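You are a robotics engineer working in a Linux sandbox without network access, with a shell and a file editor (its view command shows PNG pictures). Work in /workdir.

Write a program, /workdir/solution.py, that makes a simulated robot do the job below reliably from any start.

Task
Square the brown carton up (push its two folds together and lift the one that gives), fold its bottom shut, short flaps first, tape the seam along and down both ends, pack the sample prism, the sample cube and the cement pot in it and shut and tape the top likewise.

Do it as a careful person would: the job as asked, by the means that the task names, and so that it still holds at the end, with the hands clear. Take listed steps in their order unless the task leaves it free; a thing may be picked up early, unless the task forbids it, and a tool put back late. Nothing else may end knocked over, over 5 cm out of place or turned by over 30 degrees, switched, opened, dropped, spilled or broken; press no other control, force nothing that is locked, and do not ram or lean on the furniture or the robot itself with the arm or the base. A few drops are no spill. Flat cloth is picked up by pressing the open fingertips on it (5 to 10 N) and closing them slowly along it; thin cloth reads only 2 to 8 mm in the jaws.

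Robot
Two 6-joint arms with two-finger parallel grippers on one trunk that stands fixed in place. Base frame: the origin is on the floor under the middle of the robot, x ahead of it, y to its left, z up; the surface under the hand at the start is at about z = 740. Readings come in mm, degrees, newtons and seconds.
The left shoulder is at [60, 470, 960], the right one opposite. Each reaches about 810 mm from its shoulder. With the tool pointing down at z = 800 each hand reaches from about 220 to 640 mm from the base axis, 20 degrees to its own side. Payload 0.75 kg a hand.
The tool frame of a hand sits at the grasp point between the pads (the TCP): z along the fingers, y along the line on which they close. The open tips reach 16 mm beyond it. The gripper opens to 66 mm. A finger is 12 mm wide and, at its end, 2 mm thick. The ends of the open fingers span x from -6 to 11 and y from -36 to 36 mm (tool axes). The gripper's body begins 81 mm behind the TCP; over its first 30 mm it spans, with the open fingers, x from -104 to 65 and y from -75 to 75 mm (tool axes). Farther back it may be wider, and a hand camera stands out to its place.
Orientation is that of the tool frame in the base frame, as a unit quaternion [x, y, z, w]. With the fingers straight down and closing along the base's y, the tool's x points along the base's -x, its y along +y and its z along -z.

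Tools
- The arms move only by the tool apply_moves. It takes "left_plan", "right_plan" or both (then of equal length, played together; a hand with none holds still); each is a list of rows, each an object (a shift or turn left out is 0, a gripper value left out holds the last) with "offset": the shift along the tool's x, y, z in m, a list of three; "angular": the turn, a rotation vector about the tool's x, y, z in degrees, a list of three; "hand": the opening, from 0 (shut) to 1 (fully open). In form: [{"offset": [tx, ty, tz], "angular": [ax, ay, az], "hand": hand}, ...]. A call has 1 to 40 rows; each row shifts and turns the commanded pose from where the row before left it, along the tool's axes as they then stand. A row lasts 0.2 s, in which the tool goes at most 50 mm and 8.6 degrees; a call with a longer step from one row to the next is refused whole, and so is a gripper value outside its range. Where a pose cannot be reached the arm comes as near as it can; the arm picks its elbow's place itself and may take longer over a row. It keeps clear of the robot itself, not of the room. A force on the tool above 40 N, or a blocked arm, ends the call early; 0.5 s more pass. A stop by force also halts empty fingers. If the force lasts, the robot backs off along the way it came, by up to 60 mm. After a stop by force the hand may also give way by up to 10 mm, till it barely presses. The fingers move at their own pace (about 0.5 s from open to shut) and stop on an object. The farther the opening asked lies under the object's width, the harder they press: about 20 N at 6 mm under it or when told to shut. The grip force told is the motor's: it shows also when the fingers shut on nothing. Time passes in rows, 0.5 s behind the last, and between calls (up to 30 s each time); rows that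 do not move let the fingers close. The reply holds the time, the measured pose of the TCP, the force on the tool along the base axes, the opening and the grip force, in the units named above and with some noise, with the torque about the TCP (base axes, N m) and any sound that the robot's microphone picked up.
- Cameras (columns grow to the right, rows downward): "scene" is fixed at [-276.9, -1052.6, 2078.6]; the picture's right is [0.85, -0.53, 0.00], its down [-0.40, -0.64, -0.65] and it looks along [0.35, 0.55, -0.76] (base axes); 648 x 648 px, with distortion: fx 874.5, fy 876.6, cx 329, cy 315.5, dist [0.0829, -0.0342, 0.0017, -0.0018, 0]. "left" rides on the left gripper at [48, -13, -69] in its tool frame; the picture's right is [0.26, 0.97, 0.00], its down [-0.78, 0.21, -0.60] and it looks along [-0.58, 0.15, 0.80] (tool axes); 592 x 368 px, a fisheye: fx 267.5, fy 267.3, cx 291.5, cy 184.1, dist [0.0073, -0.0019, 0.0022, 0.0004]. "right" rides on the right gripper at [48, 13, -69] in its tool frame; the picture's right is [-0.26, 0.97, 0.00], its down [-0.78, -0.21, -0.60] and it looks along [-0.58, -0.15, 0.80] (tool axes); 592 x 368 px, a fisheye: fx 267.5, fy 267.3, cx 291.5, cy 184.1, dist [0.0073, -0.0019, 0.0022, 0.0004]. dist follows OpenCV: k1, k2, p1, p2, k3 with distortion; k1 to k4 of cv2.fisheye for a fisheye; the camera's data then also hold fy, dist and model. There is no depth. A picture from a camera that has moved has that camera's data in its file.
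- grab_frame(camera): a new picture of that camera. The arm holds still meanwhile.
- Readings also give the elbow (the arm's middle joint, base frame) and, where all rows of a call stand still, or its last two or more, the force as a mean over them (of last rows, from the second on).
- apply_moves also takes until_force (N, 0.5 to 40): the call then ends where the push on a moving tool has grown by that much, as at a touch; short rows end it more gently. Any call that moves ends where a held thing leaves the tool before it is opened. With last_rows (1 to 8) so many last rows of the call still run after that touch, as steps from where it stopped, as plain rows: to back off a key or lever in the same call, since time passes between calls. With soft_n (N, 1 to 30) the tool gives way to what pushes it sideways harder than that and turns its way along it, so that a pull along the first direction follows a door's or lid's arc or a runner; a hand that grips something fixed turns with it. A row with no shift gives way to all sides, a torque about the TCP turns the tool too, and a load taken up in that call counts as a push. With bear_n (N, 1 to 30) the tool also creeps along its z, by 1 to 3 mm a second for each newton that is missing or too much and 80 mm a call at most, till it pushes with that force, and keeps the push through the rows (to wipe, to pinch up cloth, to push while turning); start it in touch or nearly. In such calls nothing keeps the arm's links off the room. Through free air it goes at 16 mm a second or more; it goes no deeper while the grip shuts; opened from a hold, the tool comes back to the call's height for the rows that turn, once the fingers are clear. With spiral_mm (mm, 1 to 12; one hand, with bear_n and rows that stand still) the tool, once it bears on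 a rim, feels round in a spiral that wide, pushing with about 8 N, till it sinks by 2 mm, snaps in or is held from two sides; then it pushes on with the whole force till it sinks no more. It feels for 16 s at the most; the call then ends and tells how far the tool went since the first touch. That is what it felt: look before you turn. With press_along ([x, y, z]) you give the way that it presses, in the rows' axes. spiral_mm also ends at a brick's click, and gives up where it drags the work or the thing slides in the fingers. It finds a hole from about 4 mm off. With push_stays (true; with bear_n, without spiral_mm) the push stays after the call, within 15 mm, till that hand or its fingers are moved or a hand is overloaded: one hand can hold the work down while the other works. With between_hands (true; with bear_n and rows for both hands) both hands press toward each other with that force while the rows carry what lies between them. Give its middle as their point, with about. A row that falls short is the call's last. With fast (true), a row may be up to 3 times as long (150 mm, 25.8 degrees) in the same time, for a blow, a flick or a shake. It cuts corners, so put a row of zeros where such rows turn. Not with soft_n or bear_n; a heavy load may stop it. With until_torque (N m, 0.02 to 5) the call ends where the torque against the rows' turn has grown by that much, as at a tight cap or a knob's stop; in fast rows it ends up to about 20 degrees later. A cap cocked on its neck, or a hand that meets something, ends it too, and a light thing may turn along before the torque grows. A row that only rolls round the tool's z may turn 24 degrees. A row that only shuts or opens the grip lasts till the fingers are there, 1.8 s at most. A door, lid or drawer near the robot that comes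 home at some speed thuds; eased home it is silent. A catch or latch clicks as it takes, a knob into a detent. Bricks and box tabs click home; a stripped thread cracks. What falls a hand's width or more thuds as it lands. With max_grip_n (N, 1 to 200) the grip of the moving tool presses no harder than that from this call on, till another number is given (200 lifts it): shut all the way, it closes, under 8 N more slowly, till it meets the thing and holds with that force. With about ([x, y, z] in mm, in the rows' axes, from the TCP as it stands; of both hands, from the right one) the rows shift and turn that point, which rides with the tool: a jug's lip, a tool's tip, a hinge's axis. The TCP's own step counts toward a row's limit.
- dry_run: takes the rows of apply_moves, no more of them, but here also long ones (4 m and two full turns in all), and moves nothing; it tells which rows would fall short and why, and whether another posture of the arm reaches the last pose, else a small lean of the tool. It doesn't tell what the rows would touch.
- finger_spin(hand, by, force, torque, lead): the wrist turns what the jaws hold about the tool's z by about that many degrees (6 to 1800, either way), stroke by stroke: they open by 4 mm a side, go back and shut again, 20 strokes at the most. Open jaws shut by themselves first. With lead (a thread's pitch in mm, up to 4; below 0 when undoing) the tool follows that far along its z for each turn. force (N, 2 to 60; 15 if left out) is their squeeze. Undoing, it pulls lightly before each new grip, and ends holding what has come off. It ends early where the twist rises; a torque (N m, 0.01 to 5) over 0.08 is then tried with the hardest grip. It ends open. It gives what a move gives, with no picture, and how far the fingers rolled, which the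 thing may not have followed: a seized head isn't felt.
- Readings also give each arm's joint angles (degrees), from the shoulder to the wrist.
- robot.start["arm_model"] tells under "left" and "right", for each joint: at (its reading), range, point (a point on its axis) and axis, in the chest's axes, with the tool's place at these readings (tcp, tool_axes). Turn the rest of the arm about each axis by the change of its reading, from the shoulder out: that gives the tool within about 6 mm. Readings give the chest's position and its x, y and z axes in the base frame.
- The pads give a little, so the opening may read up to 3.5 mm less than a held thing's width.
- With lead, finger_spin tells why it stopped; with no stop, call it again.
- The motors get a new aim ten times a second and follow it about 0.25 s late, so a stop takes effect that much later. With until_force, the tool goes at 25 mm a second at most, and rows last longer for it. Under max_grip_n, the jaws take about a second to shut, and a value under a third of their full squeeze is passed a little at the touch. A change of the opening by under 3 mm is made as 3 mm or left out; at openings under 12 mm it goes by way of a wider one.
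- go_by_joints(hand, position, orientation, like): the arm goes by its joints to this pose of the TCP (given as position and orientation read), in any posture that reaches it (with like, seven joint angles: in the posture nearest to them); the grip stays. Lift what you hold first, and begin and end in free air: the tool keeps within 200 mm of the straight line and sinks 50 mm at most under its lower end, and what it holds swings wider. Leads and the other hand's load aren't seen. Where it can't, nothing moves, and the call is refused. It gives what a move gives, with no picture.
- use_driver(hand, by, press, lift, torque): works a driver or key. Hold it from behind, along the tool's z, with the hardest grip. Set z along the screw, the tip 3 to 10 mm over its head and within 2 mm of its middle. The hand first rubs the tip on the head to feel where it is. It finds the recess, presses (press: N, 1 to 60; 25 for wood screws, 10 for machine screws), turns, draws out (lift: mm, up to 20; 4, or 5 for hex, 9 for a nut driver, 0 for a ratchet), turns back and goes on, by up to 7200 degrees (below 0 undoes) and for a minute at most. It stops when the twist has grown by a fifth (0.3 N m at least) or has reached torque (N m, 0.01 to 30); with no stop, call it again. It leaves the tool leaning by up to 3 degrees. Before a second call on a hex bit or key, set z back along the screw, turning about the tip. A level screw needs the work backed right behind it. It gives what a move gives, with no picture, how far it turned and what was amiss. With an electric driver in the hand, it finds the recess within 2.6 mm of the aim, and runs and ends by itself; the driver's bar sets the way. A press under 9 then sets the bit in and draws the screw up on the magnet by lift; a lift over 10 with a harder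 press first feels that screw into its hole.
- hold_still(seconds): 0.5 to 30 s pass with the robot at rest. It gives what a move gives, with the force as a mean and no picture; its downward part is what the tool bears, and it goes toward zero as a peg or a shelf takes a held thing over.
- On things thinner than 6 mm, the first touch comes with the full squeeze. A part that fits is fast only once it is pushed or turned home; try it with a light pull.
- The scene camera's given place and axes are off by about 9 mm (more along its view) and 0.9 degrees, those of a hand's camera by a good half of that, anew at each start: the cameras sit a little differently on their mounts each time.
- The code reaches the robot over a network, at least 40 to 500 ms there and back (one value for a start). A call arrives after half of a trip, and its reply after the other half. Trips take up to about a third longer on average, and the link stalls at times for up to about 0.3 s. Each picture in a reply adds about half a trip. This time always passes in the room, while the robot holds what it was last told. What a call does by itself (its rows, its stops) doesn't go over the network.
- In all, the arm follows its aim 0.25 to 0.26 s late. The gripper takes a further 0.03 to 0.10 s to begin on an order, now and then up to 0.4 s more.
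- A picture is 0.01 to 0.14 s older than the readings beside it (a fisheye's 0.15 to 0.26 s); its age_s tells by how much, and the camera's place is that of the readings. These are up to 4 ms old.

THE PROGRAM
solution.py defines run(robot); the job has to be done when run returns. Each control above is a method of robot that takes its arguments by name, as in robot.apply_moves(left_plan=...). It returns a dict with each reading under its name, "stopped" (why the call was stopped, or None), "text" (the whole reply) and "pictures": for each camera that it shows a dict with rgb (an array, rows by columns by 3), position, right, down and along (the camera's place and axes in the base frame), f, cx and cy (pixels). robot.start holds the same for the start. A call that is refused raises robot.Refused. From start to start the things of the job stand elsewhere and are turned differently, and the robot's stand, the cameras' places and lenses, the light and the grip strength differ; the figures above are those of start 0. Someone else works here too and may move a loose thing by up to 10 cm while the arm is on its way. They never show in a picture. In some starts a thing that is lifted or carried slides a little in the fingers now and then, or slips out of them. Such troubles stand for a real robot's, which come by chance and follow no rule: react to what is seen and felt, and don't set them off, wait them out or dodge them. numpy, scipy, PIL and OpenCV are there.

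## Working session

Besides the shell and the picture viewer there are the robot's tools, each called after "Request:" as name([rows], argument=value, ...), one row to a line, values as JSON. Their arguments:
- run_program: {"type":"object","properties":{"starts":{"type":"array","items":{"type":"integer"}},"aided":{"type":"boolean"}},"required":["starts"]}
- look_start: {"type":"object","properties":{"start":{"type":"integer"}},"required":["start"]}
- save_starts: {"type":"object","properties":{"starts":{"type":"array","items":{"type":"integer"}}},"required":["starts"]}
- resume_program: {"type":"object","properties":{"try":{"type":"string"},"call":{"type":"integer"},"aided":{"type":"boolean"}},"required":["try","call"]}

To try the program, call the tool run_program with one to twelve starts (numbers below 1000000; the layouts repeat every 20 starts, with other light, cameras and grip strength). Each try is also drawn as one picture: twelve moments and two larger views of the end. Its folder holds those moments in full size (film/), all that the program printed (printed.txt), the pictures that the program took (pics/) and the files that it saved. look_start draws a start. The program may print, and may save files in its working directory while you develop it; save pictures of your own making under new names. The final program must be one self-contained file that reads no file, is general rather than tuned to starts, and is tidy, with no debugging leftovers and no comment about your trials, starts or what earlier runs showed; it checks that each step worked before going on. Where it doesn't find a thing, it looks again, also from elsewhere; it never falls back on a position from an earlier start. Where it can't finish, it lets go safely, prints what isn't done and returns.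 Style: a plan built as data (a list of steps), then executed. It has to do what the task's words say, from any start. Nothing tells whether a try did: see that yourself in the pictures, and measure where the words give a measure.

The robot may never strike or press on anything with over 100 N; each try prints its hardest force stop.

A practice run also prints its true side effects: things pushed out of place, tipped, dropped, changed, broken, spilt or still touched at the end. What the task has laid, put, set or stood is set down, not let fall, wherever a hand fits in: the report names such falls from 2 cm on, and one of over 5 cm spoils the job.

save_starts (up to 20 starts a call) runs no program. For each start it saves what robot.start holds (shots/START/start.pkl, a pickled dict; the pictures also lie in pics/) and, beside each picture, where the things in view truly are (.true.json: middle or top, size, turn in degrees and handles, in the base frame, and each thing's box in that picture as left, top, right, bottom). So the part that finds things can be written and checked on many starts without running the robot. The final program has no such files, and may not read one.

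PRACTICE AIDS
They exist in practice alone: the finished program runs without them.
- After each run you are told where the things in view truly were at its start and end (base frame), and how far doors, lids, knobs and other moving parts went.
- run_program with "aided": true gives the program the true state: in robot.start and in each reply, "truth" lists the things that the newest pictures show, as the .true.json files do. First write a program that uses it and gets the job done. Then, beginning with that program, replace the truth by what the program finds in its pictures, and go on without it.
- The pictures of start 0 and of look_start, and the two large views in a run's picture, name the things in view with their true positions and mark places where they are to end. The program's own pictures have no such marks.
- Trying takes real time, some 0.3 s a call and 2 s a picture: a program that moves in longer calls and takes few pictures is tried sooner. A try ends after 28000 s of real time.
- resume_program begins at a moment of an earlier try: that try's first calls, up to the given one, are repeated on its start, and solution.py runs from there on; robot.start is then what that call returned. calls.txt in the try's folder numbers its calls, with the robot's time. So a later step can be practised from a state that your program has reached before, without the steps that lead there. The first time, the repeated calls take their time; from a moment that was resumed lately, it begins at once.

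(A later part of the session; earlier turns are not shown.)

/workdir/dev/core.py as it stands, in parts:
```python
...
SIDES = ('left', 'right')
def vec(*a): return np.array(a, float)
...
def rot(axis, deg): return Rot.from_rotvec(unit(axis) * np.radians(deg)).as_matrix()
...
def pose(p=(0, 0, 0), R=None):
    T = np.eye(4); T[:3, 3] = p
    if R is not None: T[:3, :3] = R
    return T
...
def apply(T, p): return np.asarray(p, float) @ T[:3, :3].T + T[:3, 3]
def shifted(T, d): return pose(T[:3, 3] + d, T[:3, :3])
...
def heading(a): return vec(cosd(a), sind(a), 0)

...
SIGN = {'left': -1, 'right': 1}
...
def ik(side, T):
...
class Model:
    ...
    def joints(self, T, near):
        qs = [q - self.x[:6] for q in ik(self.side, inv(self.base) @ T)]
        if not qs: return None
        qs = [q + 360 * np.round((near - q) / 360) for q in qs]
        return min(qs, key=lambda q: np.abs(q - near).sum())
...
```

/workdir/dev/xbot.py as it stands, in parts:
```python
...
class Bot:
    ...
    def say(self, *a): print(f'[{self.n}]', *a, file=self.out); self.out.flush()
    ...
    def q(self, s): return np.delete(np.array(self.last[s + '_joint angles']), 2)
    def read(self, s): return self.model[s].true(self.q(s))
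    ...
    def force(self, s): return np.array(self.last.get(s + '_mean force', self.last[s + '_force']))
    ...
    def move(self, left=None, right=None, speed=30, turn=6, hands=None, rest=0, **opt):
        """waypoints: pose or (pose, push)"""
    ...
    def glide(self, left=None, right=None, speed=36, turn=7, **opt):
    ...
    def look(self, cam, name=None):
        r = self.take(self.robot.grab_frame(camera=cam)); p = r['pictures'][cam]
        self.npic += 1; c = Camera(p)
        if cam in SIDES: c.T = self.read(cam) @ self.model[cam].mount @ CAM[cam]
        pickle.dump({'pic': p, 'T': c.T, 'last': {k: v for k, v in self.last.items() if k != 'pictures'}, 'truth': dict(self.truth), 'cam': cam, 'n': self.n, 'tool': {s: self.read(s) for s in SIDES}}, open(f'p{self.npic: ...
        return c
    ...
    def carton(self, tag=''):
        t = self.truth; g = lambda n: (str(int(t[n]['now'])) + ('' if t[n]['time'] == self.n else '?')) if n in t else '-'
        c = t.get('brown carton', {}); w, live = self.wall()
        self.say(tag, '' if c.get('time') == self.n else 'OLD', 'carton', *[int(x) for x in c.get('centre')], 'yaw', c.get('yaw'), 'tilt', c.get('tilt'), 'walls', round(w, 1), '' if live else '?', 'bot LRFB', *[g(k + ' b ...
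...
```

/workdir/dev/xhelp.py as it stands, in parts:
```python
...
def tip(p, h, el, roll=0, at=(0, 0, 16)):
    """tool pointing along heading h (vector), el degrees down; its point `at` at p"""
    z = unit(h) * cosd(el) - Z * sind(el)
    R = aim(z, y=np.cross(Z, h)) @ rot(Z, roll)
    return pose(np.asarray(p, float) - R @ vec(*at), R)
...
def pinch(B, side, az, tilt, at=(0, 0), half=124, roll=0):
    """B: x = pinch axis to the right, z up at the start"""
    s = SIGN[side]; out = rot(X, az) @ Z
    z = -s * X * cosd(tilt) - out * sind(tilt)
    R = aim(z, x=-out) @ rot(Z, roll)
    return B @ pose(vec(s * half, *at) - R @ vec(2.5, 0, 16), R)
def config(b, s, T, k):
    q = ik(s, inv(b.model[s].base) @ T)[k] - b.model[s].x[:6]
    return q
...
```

```bash
cd /workdir; cat dev/go dev/mk.py dev/lg; echo ------; cat dev/x36.py; echo -----; cat dev/x37.py; echo ----; cat dev/x38.py; echo ----; cat dev/x16.py; echo ---; cat dev/dry.py
```

```text
#!/bin/bash
cd /workdir; python3 dev/mk.py "$@" && timeout 120 python3 dev/dry.py
#!/usr/bin/env python3
"""mk.py exp.py [try [call]]: builds solution.py from core, xbot, helpers and the experiment"""
import sys, pickle, glob, os
os.chdir('/workdir')
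src = ''.join(open(f'dev/{f}.py').read() for f in ('core', 'calib', 'xbot', 'xhelp'))
src += open('dev/' + sys.argv[1]).read()
if len(sys.argv) > 2:
    d = glob.glob(f'runs/{int(sys.argv[2]):03d}_*')[0]
    log = pickle.load(open(d + '/log.pkl', 'rb'))
    e = log[-1] if len(sys.argv) < 4 else [x for x in log if x['n'] == int(sys.argv[3])][-1]
    src += f"\nSTATE = pickle.loads({pickle.dumps({k: e[k] for k in ('n', 'qc', 'qa', 'push', 'truth', 'mem')})!r})\n"
    print(d, 'call', e['n'])
open('solution.py', 'w').write(src)
#!/bin/bash
cd /workdir; cat $(ls -d runs/* | tail -1)/log.txt
------
START = 14
def boxframe(b, z, guess):
    if globals().get('DRY'): return guess
    b.look('scene'); t = b.truth['brown carton']; a = heading(t['yaw']); n = np.cross(Z, a); p = vec(*t['centre'])
    if np.dot(p - guess[:3, 3], n) > 0: n = -n
    c = p + 86.9 * n; a = a * np.sign(a @ guess[:3, 0])
    return pose(vec(c[0], c[1], z), np.column_stack([a, np.cross(Z, a), Z]))
def down(b, p, y, lean=0):
    best = None
    for k in (1, -1):
        T = pose(p, aim(-Z, y=k * y)); q = config(b, 'left', T, 0)
        if best is None or abs(q[5]) < best[0]: best = (abs(q[5]), T)
    return best[1]
def main(b):
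    B0 = boxframe(b, 881.5, pose((322, -135, 881.5), rot(Z, -100))); b.say(B0); f = 10
    def H(B, s, t, d=0):
        if s == 'left': return pinch(B, s, 0, 6 - 16 * t, (0, -18), 124 + d, 180)
        return tip(apply(B, (124 + d, 0, -18)), -B[:3, 0], 8, roll=25, at=(2.5, 0, 16))
    def rep(tag):
        b.carton(tag); b.say('     ', *[f"{s[0]} {apply(b.read(s), (2.5, 0, 16))} F{b.force(s)}" for s in SIDES])
    b.joints('left', config(b, 'left', shifted(H(B0, 'left', 0, 60), 120*Z), 1)); b.glide(right=config(b, 'right', shifted(H(B0, 'right', 0, 60), 120*Z), 0), hands={'right': 0})
    b.move(**{s: H(B0, s, 0, 30) for s in SIDES}, rest=1)
    b.move(**{s: H(B0, s, 0) for s in SIDES}, rest=1, speed=8); rep(0); a = B0[:3, 0]
    b.move(**{s: (H(B0, s, 0), -SIGN[s]*f*a) for s in SIDES}, rest=1, speed=4); rep(f)
    G = pose((320, -80, 0), rot(Z, -95))
    for t, z in ((0, 165), (.1, 180), (.25, 185), (.4, 185), (.55, 175), (.7, 150), (.85, 118), (1, 85), (1, 66), (1, 56)):
        B = blend(B0, G, t) @ pose(R=rot(X, -180*t)); B[2, 3] = 740 + z; a = B[:3, 0]
        b.move(**{s: (H(B, s, t), -SIGN[s]*f*a) for s in SIDES}, speed=15, turn=5); rep(t)
        if t == .55: b.look('scene')
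    b.look('scene')
    b.move(**{s: H(B, s, 1, 20) for s in SIDES}, speed=8, rest=1); b.carton()
    b.move(**{s: shifted(H(B, s, 1, 50), 120*Z) for s in SIDES}); b.look('scene'); b.carton()
-----
START = 14
def main(b):
    B0 = pose((323, -134, 881.5), rot(Z, -98)); a = B0[:3, 0]
    for az, tilt, f, z, roll, w in ((0, 10, 10, -16, 25, 1), (0, 25, 10, -16, 25, 1), (0, 18, 10, -16, 25, 1), (0, 25, 10, 10, 25, 1), (0, 40, 10, 0, 25, 1), (0, 25, 10, 0, 90, 1), (0, -20, 10, 10, 90, 1), (0, 0, 10, 0, 90, 1), (0, 10, 10, 0, 170, 1), (0, 25, 10, 0, 170, 1), (0, 40, 10, 0, 170, 1), (0, 25, 10, 0, 170, 0), (0, 25, 10, 0, 90, 0), (0, 25, 10, 0, 25, 0)):
        H = lambda s, d=0: pinch(B0, s, az, tilt, (0, z), 124 + d, roll * SIGN[s])
        b.move(**{s: H(s, 22) for s in SIDES}, rest=1, speed=8, hands={s: w for s in SIDES})
        b.move(**{s: (H(s), -SIGN[s]*f*a) for s in SIDES}, rest=2, speed=4)
        b.move(**{s: (shifted(H(s), 25*Z), -SIGN[s]*f*a) for s in SIDES}, rest=2, speed=8)
        p = [apply(b.read(s), (2.5, 0, 16)) for s in SIDES]
        b.say((az, tilt, z, roll, w), round((p[1] - p[0]) @ a, 1), *[f"F{b.force(s)}" for s in SIDES], b.truth['brown carton']['centre'], b.truth['brown carton']['tilt'])
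        b.move(**{s: (H(s), -SIGN[s]*f*a) for s in SIDES}, rest=2, speed=8)
        b.move(**{s: H(s, 22) for s in SIDES}, rest=1, speed=8)
----
START = 14
def main(b):
    B0 = pose((323, -134, 881.5), rot(Z, -98)); a = B0[:3, 0]; n = B0[:3, 1]; f = 10
    for az, tilt, roll, moves in ((0, 25, 25, (-20*n, 20*n, 20*Z)), (90, 25, 90, (20*Z, -20*n, 20*n)), (-90, 18, -70, (20*Z, -20*n, 20*n))):
        H = lambda s, d=0: pinch(B0, s, az, tilt, (0, 0), 124 + d, roll * SIGN[s])
        for d in moves:
            b.move(**{s: H(s, 22) for s in SIDES}, rest=1, speed=8, hands={s: 0 for s in SIDES})
            b.move(**{s: (H(s), -SIGN[s]*f*a) for s in SIDES}, rest=2, speed=4); c0 = vec(*b.truth['brown carton']['centre']); p0 = [apply(b.read(s), (2.5, 0, 16)) for s in SIDES]
            if az == 0 and d[2]: b.look('left')
            b.move(**{s: (shifted(H(s), d), -SIGN[s]*f*a) for s in SIDES}, rest=2, speed=4)
            if az == 0 and d[2]: b.look('left')
            p = [apply(b.read(s), (2.5, 0, 16)) for s in SIDES]
            b.say((az, tilt), 'tips', p[0] - p0[0], p[1] - p0[1], 'box', b.truth['brown carton']['centre'] - c0, b.truth['brown carton']['tilt'], *[f"F{b.force(s)}" for s in SIDES])
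            b.move(**{s: (H(s), -SIGN[s]*f*a) for s in SIDES}, rest=2, speed=8)
----
START = 14
def main(b):
    B0 = pose((401, -171 - 20, 829), rot(Z, -90)); a = B0[:3, 0]; f = 10
    H = lambda B, s, d=0: pinch(B, s, 90, 15, (0, 28), 124 + d, 0 if s == 'left' else 180)
    def rep(tag):
        b.carton(tag); t = b.truth
        b.say('     ', *[f"{s[0]} {apply(b.read(s), (2.5, 0, 16))} F{b.force(s)}" for s in SIDES], t['right wall']['centre'], t['left wall']['centre'])
    b.joints('left', config(b, 'left', shifted(H(B0, 'left', 40), 120*Z), 1))
    b.glide(right=config(b, 'right', shifted(H(B0, 'right', 60), 120*Z), 0))
    b.move(left=H(B0, 'left', 30), right=H(B0, 'right', 30), rest=1, hands={'left': 1, 'right': 1}); b.look('scene')
    b.move(left=H(B0, 'left'), right=H(B0, 'right'), rest=1, speed=8); rep(0)
    for g in (3, 6, f):
        b.move(left=(H(B0, 'left'), g*a), right=(H(B0, 'right'), -g*a), rest=1, speed=8); rep(g)
    B1 = pose((370, -105, 740 + 141.5), rot(Z, -90) @ rot(X, -90))
    path = [shifted(B0, 50*Z)] + [pose(blend(B0, B1, t)[:3, 3] * (1, 1, 0) + (0, 0, 740 + z), rot(Z, -90) @ rot(X, -90*t)) for t, z in ((.25, 180), (.5, 195), (.75, 190), (1, 175))] + [shifted(B1, 10*Z), shifted(B1, -3*Z)]
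    for B in path:
        a = B[:3, 0]
        b.move(left=(H(B, 'left'), f*a), right=(H(B, 'right'), -f*a), speed=15, turn=4); rep('')
    b.look('scene')
    b.move(left=H(B1, 'left', 20), right=H(B1, 'right', 20), speed=10, rest=1); b.carton()
    b.move(left=shifted(H(B1, 'left', 70), 100*Z), right=shifted(H(B1, 'right', 70), 100*Z)); b.look('scene'); b.carton(); b.say(boxtruth(b, 0))
---
#!/usr/bin/env python3
"""dry.py: runs solution.py on a fake robot that follows its commands (checks reach)"""
import sys, os, pickle, glob, numpy as np
os.chdir('/workdir/tmp')
G = {'DRY': 1}; exec(open('../solution.py').read(), G)
S = G['START']; st = pickle.load(open(f'../shots/{S}/start.pkl', 'rb'))
tr = pickle.load(open(f'../dev/truth{S}.pkl', 'rb'))
class Fake:
    class Refused(Exception): pass
    def __init__(self):
        self.start = dict(st)
        self.q = {s: np.delete(np.array(st[s + '_joint angles']), 2) for s in G['SIDES']}
        if 'STATE' in G: self.q = dict(G['STATE']['qa']); self.start = self.reply()
        else: self.start['truth'] = tr
        self.T = {s: G['fk'](s, G['STATE']['qc'][s] if 'STATE' in G else self.q[s] + G['lead'](s, self.q[s])) for s in self.q}
    def reply(self):
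        r = {k: v for k, v in st.items() if k not in ('pictures', 'truth')}; r['stopped'] = None
        for s, q in self.q.items():
            r[s + '_joint angles'] = np.insert(q, 2, 0).tolist(); r[s + '_position'] = G['fk'](s, q)[:3, 3].tolist()
        return r
    def apply_moves(self, left_plan=None, right_plan=None, **o):
        for s, p in (('left', left_plan), ('right', right_plan)):
            for row in p or []:
                d = np.array(row.get('offset', (0, 0, 0))) * 1000; a = np.array(row.get('angular', (0, 0, 0)), float)
                assert np.linalg.norm(d) <= 50 and np.linalg.norm(a) <= 8.6, f'step {d} {a}'
                self.T[s] = self.T[s] @ G['pose'](d, G['from_rotvec'](a))
                q = G['Model'](s).joints(self.T[s], self.q[s]); assert q is not None, 'reach'
                self.q[s] = q - G['lead'](s, q)
        return self.reply()
    def go_by_joints(self, hand, position, orientation, like):
        q = np.delete(np.array(like), 2); self.T[hand] = G['fk'](hand, q); self.q[hand] = q - G['lead'](hand, q); return self.reply()
    def hold_still(self, seconds): return self.reply()
    def grab_frame(self, camera): return {'pictures': {camera: st['pictures'][camera]}}
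G['run'](Fake())
for f in glob.glob('p[0-9]*.pkl'): os.remove(f)
```

View /workdir/start0/pics/000_scene.png

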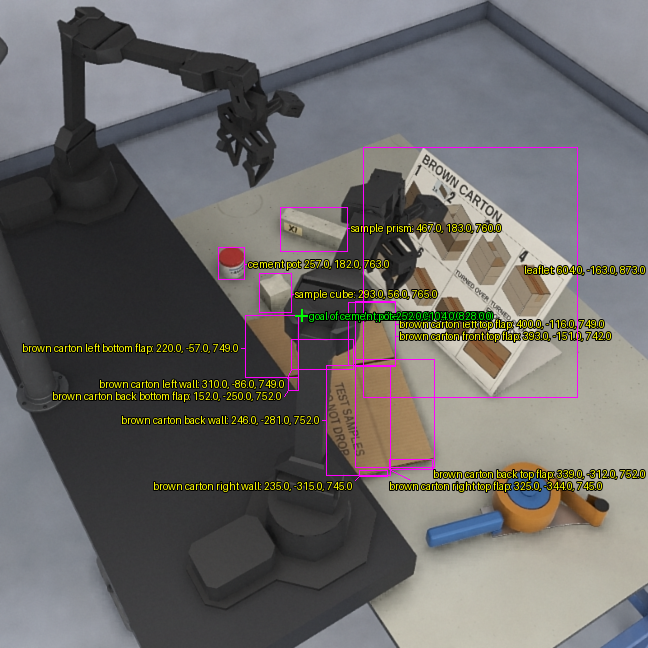

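```bash
cd /workdir; cut -c1-230 runs/055_start14/log.txt | head -50; echo; cut -c1-220 runs/053_start14/log.txt | head -30
```

```text
[226] [[  -0.2    1.     0.   321.6]
 [  -1.    -0.2    0.  -133.1]
 [   0.     0.     1.   881.5]
 [   0.     0.     0.     1. ]]
[230] 0  carton 237 -117 881 yaw -100.0 tilt 90 walls 87.9  bot LRFB 92 93 90 90 top 1? 0 1 0
[230]       l [343.1 -11.1 864.6] F[-1.9  3.   2.6] r [ 297.7 -257.   862. ] F[-1.4 -1.1  1.4]
[231] 10  carton 238 -119 882 yaw -98.0 tilt 90 walls 87.9  bot LRFB 92 93 90 90 top 1? 0 0 0
[231]       l [340.8 -12.8 864.1] F[-0.4 13.8  1.3] r [ 303.1 -257.5  862.1] F[ -1.4 -11.1   1.7]
[232] 0  carton 239 -120 902 yaw -98.0 tilt 90 walls 87.9  bot LRFB 92 93 90 90 top 1? 0 0 0
[232]       l [341.3 -12.5 884.4] F[ 3.8  7.4 -4.6] r [ 304.2 -257.2  884. ] F[ 1.5 -9.4 -4.6]
[233] 0.1  carton 240 -116 945 yaw -97.0 tilt 108 walls 87.9  bot LRFB 92 93 90 90 top 1? 0 0 0
[233]       l [332.4  -6.9 900.9] F[ 5.6  7.8 -3.7] r [ 298.3 -252.1  900.6] F[  0.5 -11.1  -4.8]
[234] 0.25  carton 253 -111 978 yaw -97.0 tilt 128 walls 87.9  bot LRFB 92 93 90 90 top 1? 0 0 0
[234]       l [324.3   1.6 911.7] F[ 3.6  7.2 -3. ] r [ 292.7 -243.9  909.5] F[  1.7 -10.6  -5.1]
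[235] 0.4  carton 283 -106 1005 yaw -97.0 tilt 155 walls 87.9  bot LRFB 91 92 90 90 top 1? 0 0 0
[235]       l [320.7  10.9 921.4] F[ 4.2  6.5 -2. ] r [ 287.2 -234.5  916.7] F[ 0.6 -9.2 -4.7]
[236] 0.55  carton 315 -103 1006 yaw -97.0 tilt 175 walls 87.9  bot LRFB 91 91 90 90 top 1? 0 0 0
[236]       l [318.3  18.9 919.2] F[ 3.2  7.4 -2.9] r [ 288.7 -227.2  916.7] F[ -3.8 -10.6  -0.7]
[238] 0.7  carton 331 -96 987 yaw -100.0 tilt 179 walls 87.9  bot LRFB 91? 91? 90 90? top 1? 0 0 0
[238]       l [320.2  27.  902.4] F[ 2.6  9.  -1.6] r [ 294.  -220.4  899.8] F[ -3.  -11.3   1.4]
[239] 0.85  carton 353 -88 953 yaw -99.0 tilt 173 walls 87.9  bot LRFB 91? 91? 90 90? top 1? 0 0 1
[239]       l [323.8  35.3 873.4] F[-1.6 11.6  1.7] r [ 304.8 -213.8  874.4] F[ -1.  -10.6   1.5]
[240] 1  carton 361 -83 925 yaw -99.0 tilt 172 walls 87.9  bot LRFB 91? 91? 90 90? top 1? 0 0 1
[240]       l [327.6  40.4 844.9] F[-2.2 11.6  3.4] r [ 312.9 -207.1  843.3] F[ -3.  -11.3   1.5]
[241] 1  carton 351 -83 915 yaw -99.0 tilt 180 walls 87.9  bot LRFB 91? 91? 90 90? top 1? 0 0 1
[241]       l [328.1  40.4 828.9] F[-2.8 15.   7.5] r [ 313.  -206.6  826.7] F[ -2.6 -15.9   7.4]
[242] 1  carton 352 -84 915 yaw -99.0 tilt 180 walls 87.9  bot LRFB 91? 91? 90 90? top 1? 0 0 1
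[242]       l [330.8  40.  822.1] F[-3.4 14.4 10.3] r [ 313.7 -206.9  820.5] F[ -2.1 -11.5  11.9]
[244]   carton 349 -84 915 yaw -99.0 tilt 180 walls 87.9  bot LRFB 91? 91? 90 90? top 1? 0 0 1
[246]   carton 349 -84 915 yaw -99.0 tilt 180 walls 87.9  bot LRFB 91? 91? 90 90? top 1? 0 0 1

[232] (0, 10, -16, 25, 1) 253.4 F[ 4.5 11.8 -4.6] F[  0.9 -15.5  -4.2] [246.0, -122.0, 902.0] 90
[237] (0, 25, -16, 25, 1) 262.5 F[ 2.4 18.1 -3. ] F[ -2.8 -18.   -3.7] [239.0, -121.0, 881.0] 90
[242] (0, 18, -16, 25, 1) 257.9 F[ 4.3 14.6 -3.2] F[ -0.1 -15.9  -3.4] [239.0, -121.0, 881.0] 90
[247] (0, 25, 10, 25, 1) 262.6 F[ 2.7 17.9 -2.7] F[ -3.1 -19.1  -3.4] [242.0, -121.0, 881.0] 90
[252] (0, 40, 0, 25, 1) 269.5 F[ 3.6 20.4 -3.1] F[ -3.6 -20.6  -3.6] [244.0, -118.0, 881.0] 90
[257] (0, 25, 0, 90, 1) 276.2 F[ 2.9 20.6 -3.2] F[ -3.7 -21.2  -3.1] [247.0, -118.0, 882.0] 90
[262] (0, -20, 10, 90, 1) 269.6 F[ 5.9 17.4 -5.5] F[ -1.3 -20.7  -5.1] [256.0, -119.0, 903.0] 90
[267] (0, 0, 0, 90, 1) 246.8 F[ 2.7  8.4 -2.5] F[  1.1 -10.7  -6.2] [251.0, -124.0, 906.0] 90
[272] (0, 10, 0, 170, 1) 250.0 F[ 4.   8.9 -3.9] F[  1.6 -12.1  -4.5] [257.0, -124.0, 901.0] 89
[277] (0, 25, 0, 170, 1) 254.9 F[ 1.8 12.5 -3. ] F[ -1.6 -13.2  -3.1] [246.0, -126.0, 881.0] 90
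[282] (0, 40, 0, 170, 1) 258.9 F[ 1.8 14.6 -3. ] F[ -1.3 -15.5  -2.9] [246.0, -124.0, 881.0] 90
[287] (0, 25, 0, 170, 0) 251.6 F[ 3.  12.8 -3.3] F[ -2.  -14.1  -3.1] [246.0, -126.0, 881.0] 90
[292] (0, 25, 0, 90, 0) 247.5 F[ 1.4 10.5 -3.1] F[ -2.1 -10.6  -4.1] [249.0, -126.0, 881.0] 90
[297] (0, 25, 0, 25, 0) 249.9 F[ 1.7 11.8 -2.8] F[ -1.4 -12.8  -2.9] [248.0, -128.0, 881.0] 90
```

```bash
cd /workdir; cat > dev/x38.py <<'E'
START = 14
def main(b):
    B0 = pose((323, -134, 881.5), rot(Z, -98)); a = B0[:3, 0]; n = B0[:3, 1]; f = 10
    for az, tilt, roll, moves in ((0, 25, 25, (-20*n, 20*n, 20*Z)), (90, 25, 0, (20*Z, -20*n, 20*n)), (0, -25, 25, (20*Z, -20*n, 20*n)), (0, 5, 25, (20*Z, -20*n, 20*n))):
        H = lambda s, d=0: pinch(B0, s, az, tilt, (0, 10 if tilt < 0 else 0), 124 + d, roll * SIGN[s])
        for d in moves:
            b.move(**{s: H(s, 22) for s in SIDES}, rest=1, speed=8, hands={s: 0 for s in SIDES})
            b.move(**{s: (H(s), -SIGN[s]*f*a) for s in SIDES}, rest=2, speed=4); c0 = vec(*b.truth['brown carton']['centre']); p0 = [apply(b.read(s), (2.5, 0, 16)) for s in SIDES]
            if az == 0 and d[2] and tilt == 25: b.look('left')
            b.move(**{s: (shifted(H(s), d), -SIGN[s]*f*a) for s in SIDES}, rest=2, speed=4)
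            if az == 0 and d[2] and tilt == 25: b.look('left')
            p = [apply(b.read(s), (2.5, 0, 16)) for s in SIDES]
            b.say((az, tilt), 'tips', p[0] - p0[0], p[1] - p0[1], 'box', b.truth['brown carton']['centre'] - c0, b.truth['brown carton']['tilt'], *[f"F{b.force(s)}" for s in SIDES])
            b.move(**{s: (H(s), -SIGN[s]*f*a) for s in SIDES}, rest=2, speed=8)
        b.move(**{s: H(s, 22) for s in SIDES}, rest=1, speed=8)
E
dev/go x38.py 51 229
```

```text
runs/051_start14 call 229
Traceback (most recent call last):
  File "<string>", line 275, in run
  File "<string>", line 367, in main
  File "<string>", line 224, in move
  File "<string>", line 175, in solve
RuntimeError: left cannot reach [342.   24.4 886.6] z [ 0.2 -0.9 -0.4] q [  48.    26.5  117.7  124.6   40.8 -177.8]
```

```bash
cd /workdir; cat > dev/x38.py <<'E'
START = 14
def main(b):
    B0 = pose((323, -134, 881.5), rot(Z, -98)); a = B0[:3, 0]; n = B0[:3, 1]; f = 10
    for psi, tilt, moves in ((0, 25, (-20*n, 20*n, 20*Z)), (25, 5, (20*Z, -20*n, 20*n)), (0, -20, (20*Z, -20*n, 20*n)), (0, 5, (20*Z, -20*n, 20*n))):
        H = lambda s, d=0: tip(apply(B0, (SIGN[s] * (124 + d), 0, 10 if tilt < 0 else 0)), rot(Z, -SIGN[s] * psi) @ (-SIGN[s] * a), tilt, 25 * SIGN[s], at=(2.5, 0, 16))
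        for d in moves:
            b.move(**{s: H(s, 22) for s in SIDES}, rest=1, speed=8, hands={s: 0 for s in SIDES})
            b.move(**{s: (H(s), -SIGN[s]*f*a) for s in SIDES}, rest=2, speed=4); c0 = vec(*b.truth['brown carton']['centre']); p0 = [apply(b.read(s), (2.5, 0, 16)) for s in SIDES]
            if d[2] and tilt == 25: b.look('left')
            b.move(**{s: (shifted(H(s), d), -SIGN[s]*f*a) for s in SIDES}, rest=2, speed=4)
            if d[2] and tilt == 25: b.look('left')
            p = [apply(b.read(s), (2.5, 0, 16)) for s in SIDES]
            b.say((psi, tilt), 'z', b.read('left')[:3, 2], 'tips', p[0] - p0[0], p[1] - p0[1], 'box', b.truth['brown carton']['centre'] - c0, b.truth['brown carton']['tilt'], *[f"F{b.force(s)}" for s in SIDES])
            b.move(**{s: (H(s), -SIGN[s]*f*a) for s in SIDES}, rest=2, speed=8)
        b.move(**{s: H(s, 22) for s in SIDES}, rest=1, speed=8)
E
dev/go x38.py 51 229
```

```text
runs/051_start14 call 229
```

Request:
resume_program(try="runs/051_start14", call=229, aided=true)

```text
start 14: the program ran to its end; ended at 491 s after 54 calls; force stops 0; side effects: none; picture: runs/056_start14/film.png
truly, at the start (base frame, mm): brown carton middle [400.0, -165.0, 742.0], turned -90.0 degrees; sample prism middle [536.0, 168.0, 760.0], turned -50.0 degrees; brown carton inside top [350.0, -165.0, 828.0], turned -90.0 degrees; sample cube middle [318.0, 72.0, 765.0], turned -53.0 degrees; cement pot middle [417.0, 162.0, 763.0], turned 175.0 degrees; brown carton back wall middle [400.0, -335.0, 752.0], turned to 178.0 degrees (shut 90.0, open 0.0); brown carton right wall middle [400.0, -370.0, 745.0], turned to 2.0 degrees (shut 90.0, open 0.0); brown carton back top flap middle [499.0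, -335.0, 752.0], turned to 0.0 degrees (shut 90.0, open 0.0); brown carton back bottom flap middle [301.0, -335.0, 752.0], turned to 0.0 degrees (shut 90.0, open 0.0); brown carton right top flap middle [495.0, -370.0, 745.0], turned to -0.0 degrees (shut 90.0, open 0.0); brown carton right bottom flap middle [305.0, -370.0, 745.0], turned to -0.0 degrees (shut 90.0, open 0.0); brown carton left wall middle [400.0, -130.0, 749.0], turned to 2.0 degrees (shut 90.0, open 0.0); brown carton front top flap middle [499.0, -165.0, 742.0], turned to 0.0 degrees (shut 90.0, open 0.0); brown carton front bottom flap middle [301.0, -165.0, 742.0], turned to 0.0 degrees (shut 90.0, open 0.0); brown carton left top flap middle [495.0, -130.0, 749.0], turned to 0.0 degrees (shut 90.0, open 0.0); brown carton left bottom flap middle [305.0, -130.0, 749.0], turned to 0.0 degrees (shut 90.0, open 0.0)
truly, at the end (base frame, mm): brown carton middle [253.0, -126.0, 881.0], turned -100.0 degrees; sample prism middle [536.0, 168.0, 760.0], turned -50.0 degrees; brown carton inside top [338.0, -141.0, 931.0], turned -100.0 degrees; sample cube middle [289.0, 231.0, 765.0], turned -60.0 degrees; cement pot middle [417.0, 162.0, 763.0], turned 175.0 degrees; brown carton right wall middle [316.0, -264.0, 881.0], turned to 88.0 degrees (shut 90.0, open 0.0); brown carton left wall middle [360.0, -24.0, 881.0], turned to 88.0 degrees (shut 90.0, open 0.0); brown carton right bottom flap middle [325.0, -222.0, 931.0], turned to 92.5 degrees (shut 90.0, open 0.0); brown carton left bottom flap middle [351.0, -67.0, 932.0], turned to 92.0 degrees (shut 90.0, open 0.0); brown carton right top flap middle [316.0, -264.0, 787.0], turned to -0.0 degrees (shut 90.0, open 0.0); brown carton left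 top flap middle [360.0, -25.0, 787.0], turned to 0.9 degrees (shut 90.0, open 0.0); brown carton front bottom flap middle [296.0, -134.0, 937.0], turned to 89.9 degrees (shut 90.0, open 0.0); brown carton back bottom flap middle [380.0, -155.0, 937.0], turned to 89.7 degrees (shut 90.0, open 0.0); brown carton back wall middle [423.0, -163.0, 881.0], turned to 92.0 degrees (shut 90.0, open 0.0); brown carton front top flap middle [254.0, -126.0, 783.0], turned to 1.4 degrees (shut 90.0, open 0.0); brown carton back top flap middle [423.0, -163.0, 783.0], turned to -0.3 degrees (shut 90.0, open 0.0)
truly, parts that move: brown carton back wall turns from 90 (shut) to 0 (open) degrees: 178 at the start, 92 to 178 on the way, 92 at the end; brown carton right wall turns from 90 (shut) to 0 (open) degrees: 2 at the start, 2 to 88 on the way, 88 at the end; brown carton back top flap turns from 90 (shut) to 0 (open) degrees: 0 at the start, -1 to 5 on the way, -0.3 at the end; brown carton back bottom flap turns from 90 (shut) to 0 (open) degrees: 0 at the start, 0 to 90.4 on the way, 89.7 at the end; brown carton right top flap turns from 90 (shut) to 0 (open) degrees: -0 at the start, -0 to -0 on the way, -0 at the end; brown carton right bottom flap turns from 90 (shut) to 0 (open) degrees: -0 at the start, -0 to 93.2 on the way, 92.5 at the end; brown carton left wall turns from 90 (shut) to 0 (open) degrees: 2 at the start, 2 to 88 on the way, 88 at the end; brown carton front top flap turns from 90 (shut) to 0 (open) degrees: 0 at the start, -1.7 to 3.3 on the way, 1.4 at the end
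```

```bash
cd /workdir; dev/lg | cut -c1-220; python3 dev/show.py 56
```

```text
[232] (0, 25) z [-0.1 -0.9 -0.4] tips [-18.3   4.   -2.5] [-17.4   3.8  -0.7] box [0. 1. 0.] 90 F[ 5.   6.8 -3.1] F[  2.  -10.7  -2.8]
[236] (0, 25) z [-0.1 -0.9 -0.4] tips [22.4 -0.7  1.2] [17.6  0.3  0.5] box [1. 2. 0.] 90 F[-1.9 15.3  1.3] F[ -4.  -11.9   1. ]
[242] (0, 25) z [-0.1 -0.9 -0.4] tips [-0.2  0.9 15.9] [-0.3  0.7 18.4] box [1. 0. 0.] 90 F[ 1.4 11.1 -3.2] F[ -1.3 -12.2  -3.5]
[247] (25, 5) z [ 0.3 -1.  -0.1] tips [ 2.4  1.3 13.4] [ 1.1  1.2 19.6] box [ 2.  2. 16.] 90 F[ 2.9  6.9 -4.7] F[-0.2 -9.6 -6.1]
[251]   ! {'right hand out of reach, approached as far as the arm can': "row 4 (row 4: the arm would meet the robot's body; short by 4.0 mm and 0.0 degrees)"}
[251] (25, 5) z [ 0.3 -1.  -0.1] tips [-8.1  5.  -0.6] [-8.4  4.9  1.8] box [-8.  5.  0.] 90 F[ 3.5  6.1 -1.7] F[ 2.  -8.2  0.3]
[255] (25, 5) z [ 0.3 -1.  -0.1] tips [31.6  3.   0.1] [12.7  5.1 -0.1] box [23.  9.  0.] 90 F[ 0.8 26.   3.2] F[ -8.  -21.8  -1.7]
[260] (0, -20) z [-0.1 -0.9  0.4] tips [ 2.4  0.3 18.2] [ 2.6  0.4 19.4] box [ 3.  0. 18.] 90 F[ 5.3 21.8 -2.8] F[ -1.4 -25.4  -7.4]
[264] (0, -20) z [-0.1 -0.9  0.4] tips [-8.8  7.1 -2.8] [-24.    8.9   0.1] box [-16.  12.  -1.] 90 F[ 7.1 19.8 -3.2] F[ -1.2 -21.8  -1.5]
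[268] (0, -20) z [-0.1 -0.9  0.4] tips [23.5 -0.6  1.4] [15.1  0.9  0. ] box [19.  2.  1.] 90 F[ 0.6 26.7  3.9] F[ -5.4 -24.6  -5.4]
[273] (0, 5) z [-0.2 -1.  -0.1] tips [ 1.  -0.1 20.1] [ 0.8  0.5 17.1] box [ 1.  0. 19.] 90 F[ 4.7 21.1 -2.1] F[  0.6 -25.   -6.8]
[277] (0, 5) z [-0.1 -1.  -0.1] tips [-14.1   5.8  -2.3] [-18.9   6.6   0.1] box [-16.   7.  -1.] 90 F[ 6.3 18.3 -2.8] F[  0.5 -21.8  -1.4]
[281] (0, 5) z [-0.1 -1.  -0.1] tips [26.4 -1.3  1.7] [17.2 -0.2 -0.1] box [22.  2.  1.] 90 F[-0.8 27.5  2.6] F[ -5.8 -24.    4.3]
```

```bash
cd /workdir
cat > dev/x39.py <<'E'
START = 14
def main(b):
    B0 = pose((322, -133, 881.5), rot(Z, -99)); a = B0[:3, 0]; n = B0[:3, 1]; f = 9
    def H(p, a, s, roll, d=0):
        return tip(p + SIGN[s] * (124 + d) * a, -SIGN[s] * a, 5, roll * SIGN[s], at=(2.5, 0, 16))
    def rep(tag):
        b.look('scene'); b.carton(tag); b.say('     ', *[f"{s[0]} {apply(b.read(s), (2.5, 0, 16))} F{b.force(s)} q{b.q(s)[3:]}" for s in SIDES])
    p = B0[:3, 3] - 41 * Z - 10 * n; r0, r1 = -30, 100
    b.glide(**{s: config(b, s, shifted(H(p, a, s, r0, 50), 120*Z), 0) for s in SIDES}, hands={s: 0 for s in SIDES})
    b.move(**{s: H(p, a, s, r0, 25) for s in SIDES}, rest=1)
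    b.move(**{s: H(p, a, s, r0) for s in SIDES}, rest=1, speed=8)
    b.move(**{s: (H(p, a, s, r0), -SIGN[s]*f*a) for s in SIDES}, rest=1, speed=4); rep(f)
    for z, t in ((20, 0), (40, 0), (60, 0), (60, .2), (60, .4), (60, .6), (60, .8), (60, 1), (40, 1), (20, 1), (0, 1)):
        b.move(**{s: (H(p + z * Z, a, s, r0 + t * (r1 - r0)), -SIGN[s]*f*a) for s in SIDES}, speed=10, turn=5); rep((z, t))
E
dev/go x39.py 51 225
```

```text
runs/051_start14 call 225
Traceback (most recent call last):
  File "<string>", line 275, in run
  File "<string>", line 370, in main
  File "<string>", line 224, in move
  File "<string>", line 175, in solve
RuntimeError: left cannot reach [339.8  51.2 940.1] z [-0.2 -1.  -0.1] q [  37.3   28.9  113.2  104.6   68.8 -174.6]
```

```bash
cd /workdir; cat > tmp/t.py <<'E'
exec(open('dev/core.py').read()); exec(open('dev/xhelp.py').read())
a = heading(-99); p = vec(320,-120,890)
for s in SIDES:
  for roll in range(-180, 181, 45):
    T = tip(p + SIGN[s]*124*a, -SIGN[s]*a, 5, roll*SIGN[s], at=(2.5,0,16))
    print(s, roll, 'x', T[:3,0], *[q for q in ik(s, T)])
E
python3 tmp/t.py
```

```text
left -180 x [-0.  -0.1  1. ] [ 39.2  39.2 106.8 113.   69.4  31.2] [  39.2   39.2  106.8  -67.   -69.4 -148.8]
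left -135 x [ 0.7 -0.2  0.7] [ 39.3  38.9 107.2 113.2  69.3  76. ] [  39.3   38.9  107.2  -66.8  -69.3 -104. ]
left -90 x [ 1.  -0.2 -0. ] [ 39.4  38.6 107.4 113.2  69.2 121.1] [ 39.4  38.6 107.4 -66.8 -69.2 -58.9]
left -45 x [ 0.7 -0.  -0.7] [ 39.3  38.4 107.2 113.1  69.1 166.4] [ 39.3  38.4 107.2 -66.9 -69.1 -13.6]
left 0 x [ 0.   0.1 -1. ] [  39.2   38.4  106.9  112.8   69.1 -148.2] [ 39.2  38.4 106.9 -67.2 -69.1  31.8]
left 45 x [-0.7  0.2 -0.7] [  39.1   38.7  106.5  112.7   69.1 -103.1] [ 39.1  38.7 106.5 -67.3 -69.1  76.9]
left 90 x [-1.   0.2 -0. ] [ 39.   39.  106.3 112.7  69.2 -58.2] [ 39.   39.  106.3 -67.3 -69.2 121.8]
left 135 x [-0.7  0.   0.7] [ 39.1  39.2 106.4 112.8  69.3 -13.5] [ 39.1  39.2 106.4 -67.2 -69.3 166.5]
left 180 x [-0.  -0.1  1. ] [ 39.2  39.2 106.8 113.   69.4  31.2] [  39.2   39.2  106.8  -67.   -69.4 -148.8]
right -180 x [0.  0.1 1. ] [  4.2  25.4 149.8 102.7  83.9   4.6] [   4.2   25.4  149.8  -77.3  -83.9 -175.4]
right -135 x [ 0.7 -0.   0.7] [  4.3  25.2 150.2 102.9  84.   49.5] [   4.3   25.2  150.2  -77.1  -84.  -130.5]
right -90 x [ 1.  -0.2 -0. ] [  4.4  24.7 150.4 102.9  83.9  94.8] [  4.4  24.7 150.4 -77.1 -83.9 -85.2]
right -45 x [ 0.7 -0.2 -0.7] [  4.4  24.2 150.4 102.9  83.8 140.3] [  4.4  24.2 150.4 -77.1 -83.8 -39.7]
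right 0 x [-0.  -0.1 -1. ] [   4.3   24.   150.1  102.7   83.7 -174.2] [  4.3  24.  150.1 -77.3 -83.7   5.8]
right 45 x [-0.7  0.  -0.7] [   4.2   24.3  149.7  102.6   83.7 -129.1] [  4.2  24.3 149.7 -77.4 -83.7  50.9]
right 90 x [-1.   0.2 -0. ] [  4.1  24.8 149.5 102.5  83.7 -84.4] [  4.1  24.8 149.5 -77.5 -83.7  95.6]
right 135 x [-0.7  0.2  0.7] [  4.1  25.3 149.5 102.6  83.8 -39.9] [  4.1  25.3 149.5 -77.4 -83.8 140.1]
right 180 x [0.  0.1 1. ] [  4.2  25.4 149.8 102.7  83.9   4.6] [   4.2   25.4  149.8  -77.3  -83.9 -175.4]
```

```bash
cd /workdir; python3 - <<'E'
s = open('dev/x39.py').read()
s = s.replace("r0, r1 = -30, 100", "r0, r1 = -60, 70").replace("    b.glide(**{s: config(b, s, shifted(H(p, a, s, r0, 50), 120*Z), 0) for s in SIDES}, hands={s: 0 for s in SIDES})\n    b.move(**{s: H(p, a, s, r0, 25) for s in SIDES}, rest=1)", "    for s in SIDES: b.joints(s, config(b, s, shifted(H(p, a, s, r0, 50), 170*Z), 1))\n    b.move(**{s: H(p, a, s, r0, 25) for s in SIDES}, rest=1, hands={s: 0 for s in SIDES})")
open('dev/x39.py','w').write(s)
E
dev/go x39.py 51 225
```

```text
runs/051_start14 call 225
```

Request:
resume_program(try="runs/051_start14", call=225, aided=true)

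```text
start 14: the program ran to its end; ended at 409 s after 28 calls; force stops 0; side effects: sp carton right is still touched; sp carton left is still touched; sp carton back top is still touched; sp carton right top is still touched; picture: runs/057_start14/film.png
truly, at the start (base frame, mm): brown carton middle [400.0, -165.0, 742.0], turned -90.0 degrees; sample prism middle [536.0, 168.0, 760.0], turned -50.0 degrees; brown carton inside top [350.0, -165.0, 828.0], turned -90.0 degrees; sample cube middle [318.0, 72.0, 765.0], turned -53.0 degrees; cement pot middle [417.0, 162.0, 763.0], turned 175.0 degrees; brown carton back wall middle [400.0, -335.0, 752.0], turned to 178.0 degrees (shut 90.0, open 0.0); brown carton right wall middle [400.0, -370.0, 745.0], turned to 2.0 degrees (shut 90.0, open 0.0); brown carton back top flap middle [499.0, -335.0, 752.0], turned to 0.0 degrees (shut 90.0, open 0.0); brown carton back bottom flap middle [301.0, -335.0, 752.0], turned to 0.0 degrees (shut 90.0, open 0.0); brown carton right top flap middle [495.0, -370.0, 745.0], turned to -0.0 degrees (shut 90.0, open 0.0); brown carton right bottom flap middle [305.0, -370.0, 745.0], turned to -0.0 degrees (shut 90.0, open 0.0); brown carton left wall middle [400.0, -130.0, 749.0], turned to 2.0 degrees (shut 90.0, open 0.0); brown carton front top flap middle [499.0, -165.0, 742.0], turned to 0.0 degrees (shut 90.0, open 0.0); brown carton front bottom flap middle [301.0, -165.0, 742.0], turned to 0.0 degrees (shut 90.0, open 0.0); brown carton left top flap middle [495.0, -130.0, 749.0], turned to 0.0 degrees (shut 90.0, open 0.0); brown carton left bottom flap middle [305.0, -130.0, 749.0], turned to 0.0 degrees (shut 90.0, open 0.0)
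truly, at the end (base frame, mm): brown carton middle [389.0, -140.0, 921.0], turned -99.0 degrees; sample prism middle [536.0, 168.0, 760.0], turned -50.0 degrees; sample cube middle [289.0, 231.0, 765.0], turned -60.0 degrees; cement pot middle [417.0, 162.0, 763.0], turned 175.0 degrees; brown carton right wall middle [332.0, -257.0, 844.0], turned to 87.9 degrees (shut 90.0, open 0.0); brown carton left top flap middle [284.0, -4.0, 887.0], turned to 0.9 degrees (shut 90.0, open 0.0); brown carton right top flap middle [248.0, -245.0, 887.0], turned to -1.0 degrees (shut 90.0, open 0.0); brown carton back wall middle [311.0, -134.0, 767.0], turned to 92.1 degrees (shut 90.0, open 0.0); brown carton back top flap middle [225.0, -121.0, 814.0], turned to 4.5 degrees (shut 90.0, open 0.0); brown carton front bottom flap middle [419.0, -144.0, 858.0], turned to 90.1 degrees (shut 90.0, open 0.0); brown carton front top flap middle [302.0, -126.0, 966.0], turned to 0.8 degrees (shut 90.0, open 0.0); blue tape gun middle [424.0, -607.0, 769.0], turned 10.0 degrees
truly, parts that move: brown carton back wall turns from 90 (shut) to 0 (open) degrees: 178 at the start, 92.1 to 178 on the way, 92.1 at the end; brown carton right wall turns from 90 (shut) to 0 (open) degrees: 2 at the start, 2 to 87.9 on the way, 87.9 at the end; brown carton back top flap turns from 90 (shut) to 0 (open) degrees: 0 at the start, -1 to 4.8 on the way, 4.5 at the end; brown carton back bottom flap turns from 90 (shut) to 0 (open) degrees: 0 at the start, 0 to 90.4 on the way, 90.2 at the end; brown carton right top flap turns from 90 (shut) to 0 (open) degrees: -0 at the start, -1.1 to -0 on the way, -1 at the end; brown carton right bottom flap turns from 90 (shut) to 0 (open) degrees: -0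 at the start, -0 to 93.2 on the way, 91 at the end; brown carton left wall turns from 90 (shut) to 0 (open) degrees: 2 at the start, 2 to 2 on the way, 2 at the end; brown carton front top flap turns from 90 (shut) to 0 (open) degrees: 0 at the start, 0 to 1.8 on the way, 0.8 at the end
```

```bash
cd /workdir; dev/lg | cut -c1-170; python3 dev/show.py 57
```

```text
[231] 9  carton 237 -116 882 yaw -100.0 tilt 90 walls 87.9  bot LRFB 92 93 90 90 top 1? 0 0? 0
[231]       l [331.2 -10.2 841.1] F[-0.5 12.7  0.9] q[-66.6 -70.6 -35.1] r [ 292.8 -254.4  839.8] F[ -3.1 -10.2   0.9] q[-83.4 -84.6 -65. ]
[233] (20, 0)  carton 239 -117 899 yaw -99.0 tilt 90 walls 87.9  bot LRFB 92 93 90 90 top 1? 0 0? 0
[233]       l [331.3  -9.8 857.3] F[ 3.7  8.2 -4. ] q[-67.6 -69.7 -33.1] r [ 296.1 -254.2  858.4] F[ 0.  -8.5 -4.8] q[-83.5 -83.8 -61.4]
[235] (40, 0)  carton 238 -117 919 yaw -99.0 tilt 90 walls 87.9  bot LRFB 92 93 90 90 top 1? 0 0? 0
[235]       l [331.1  -9.7 877.3] F[ 4.9  6.  -4. ] q[-68.3 -68.9 -30.8] r [ 295.3 -254.2  878.6] F[ 0.1 -9.2 -3.7] q[-83.6 -82.7 -57.4]
[237] (60, 0)  carton 238 -117 940 yaw -99.0 tilt 90 walls 87.9  bot LRFB 92 93 90 90 top 1? 0 0? 0
[237]       l [330.6  -9.1 898.1] F[ 4.1  6.9 -4.1] q[-69.1 -67.9 -28.5] r [ 296.1 -254.1  900. ] F[ 0.6 -9.3 -4.2] q[-84.6 -81.6 -51.8]
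[239] (60, 0.2)  carton 263 -120 969 yaw -99.0 tilt 116 walls 87.9  bot LRFB 92? 93 90 90 top 1? 0 0 0
[239]       l [329.   -9.2 896.3] F[ 3.7  9.4 -3.6] q[-69.4 -67.5  -2.4] r [ 293.5 -254.   899.1] F[ -0.8 -10.   -3.6] q[-84.7 -81.6 -26. ]
[241] (60, 0.4)  carton 299 -125 983 yaw -98.0 tilt 143 walls 87.9  bot LRFB 92? 92 90 90 top 1? 0 0 0
[241]       l [328.8  -9.  896.5] F[ 0.3 11.1 -3.5] q[-69.8 -67.3  24.2] r [ 291.7 -254.1  899.4] F[ -1.8 -10.6  -2.1] q[-85.1 -81.5   0.6]
[243] (60, 0.6)  carton 340 -131 982 yaw -98.0 tilt 170 walls 87.9  bot LRFB 92? 91 90 90 top 1? 0 0 0
[243]       l [330.9  -9.6 899.3] F[ 1.3 11.3 -0.8] q[-70.  -67.3  50.3] r [ 292.4 -254.   899.9] F[ -3.7 -11.6   0.2] q[-84.9 -81.5  26.3]
[245] (60, 0.8)  carton 373 -137 963 yaw -98.0 tilt 164 walls 87.9  bot LRFB 92? 91? 90 90? top 1 0 0 0
[245]       l [332.3  -9.3 902.6] F[ 1.1 11.6  0.5] q[-69.9 -67.5  75.9] r [ 292.7 -253.6  899.7] F[ -3.  -10.6   1.4] q[-85.1 -81.5  51.9]
[247] (60, 1)  carton 382 -139 951 yaw -98.0 tilt 156 walls 87.9  bot LRFB 92? 91? 90 90 top 1 0 0 0
[247]       l [332.8  -9.6 901.9] F[ 0.4 10.3  0.6] q[-70.1 -67.6 102.3] r [ 292.6 -253.8  898.3] F[-3.2 -9.4 -0.3] q[-85.2 -81.5  78.5]
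[249] (40, 1)  carton 384 -138 928 yaw -98.0 tilt 153 walls 87.9  bot LRFB 92? 91? 90 90 top 1 0 0 0
[249]       l [331.1  -9.6 881.3] F[-0.6 10.   1.3] q[-69.1 -68.8 100.2] r [ 292.  -253.3  880.9] F[-2.2 -9.2  1.8] q[-84.5 -82.5  74.2]
[251] (20, 1)  carton 386 -139 921 yaw -99.0 tilt 152 walls 87.9  bot LRFB 92? 91? 90 90? top 1 0 0 4
[251]       l [335.5  -9.7 870.9] F[-1.5 11.6  7.6] q[-67.9 -70.2  97.6] r [ 292.9 -254.1  865.3] F[-2.9 -9.   7. ] q[-84.2 -84.1  69.7]
[253] (0, 1)  carton 389 -140 921 yaw -99.0 tilt 153 walls 87.9  bot LRFB 92? 91? 90 90? top 0 -1 0 4
[253]       l [337.6 -10.5 851.7] F[ 0.2 11.4  7.5] q[-67.  -71.5  95.5] r [ 294.6 -254.8  844.2] F[-1.4 -8.9  7.4] q[-83.8 -85.   66.1]
```

```bash
cd /workdir
cat > dev/x39.py <<'E'
START = 14
def main(b):
    B0 = pose((322, -133, 881.5), rot(Z, -99)); a = B0[:3, 0]; n = B0[:3, 1]; f = 9
    def H(p, a, s, roll, d=0):
        return tip(p + SIGN[s] * (124 + d) * a, -SIGN[s] * a, 5, roll * SIGN[s], at=(2.5, 0, 16))
    def rep(tag):
        b.look('scene'); b.carton(tag); b.say('     ', *[f"{s[0]} {apply(b.read(s), (2.5, 0, 16))} F{b.force(s)} q{b.q(s)[3:]}" for s in SIDES])
    p = B0[:3, 3] - 38 * Z; r0, r1 = -90, 90
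    for s in SIDES: b.joints(s, config(b, s, shifted(H(p, a, s, r0, 50), 170*Z), 1))
    b.move(**{s: H(p, a, s, r0, 25) for s in SIDES}, rest=1, hands={s: 0 for s in SIDES})
    b.move(**{s: H(p, a, s, r0) for s in SIDES}, rest=1, speed=8)
    b.move(**{s: (H(p, a, s, r0), -SIGN[s]*f*a) for s in SIDES}, rest=1, speed=4); rep(f)
    for x, y, z, yaw, t in ((322, -133, 880, -99, 0), (350, -115, 915, -92, 0), (350, -115, 915, -92, .25), (350, -115, 915, -92, .5), (350, -115, 915, -92, .75), (350, -115, 915, -92, 1), (325, -85, 870, -95, 1), (325, -85, 845, -95, 1), (325, -85, 832, -95, 1)):
        p = vec(x, y, z); a = heading(yaw)
        b.move(**{s: (H(p, a, s, r0 + t * (r1 - r0)), -SIGN[s]*f*a) for s in SIDES}, speed=15, turn=6); rep((z, t))
    b.move(**{s: H(p, a, s, r1, 20) for s in SIDES}, speed=8, rest=1)
    b.move(**{s: shifted(H(p, a, s, r1, 40), 200*Z) for s in SIDES}); rep('free')
E
dev/go x39.py 51 225
```

```text
runs/051_start14 call 225
```

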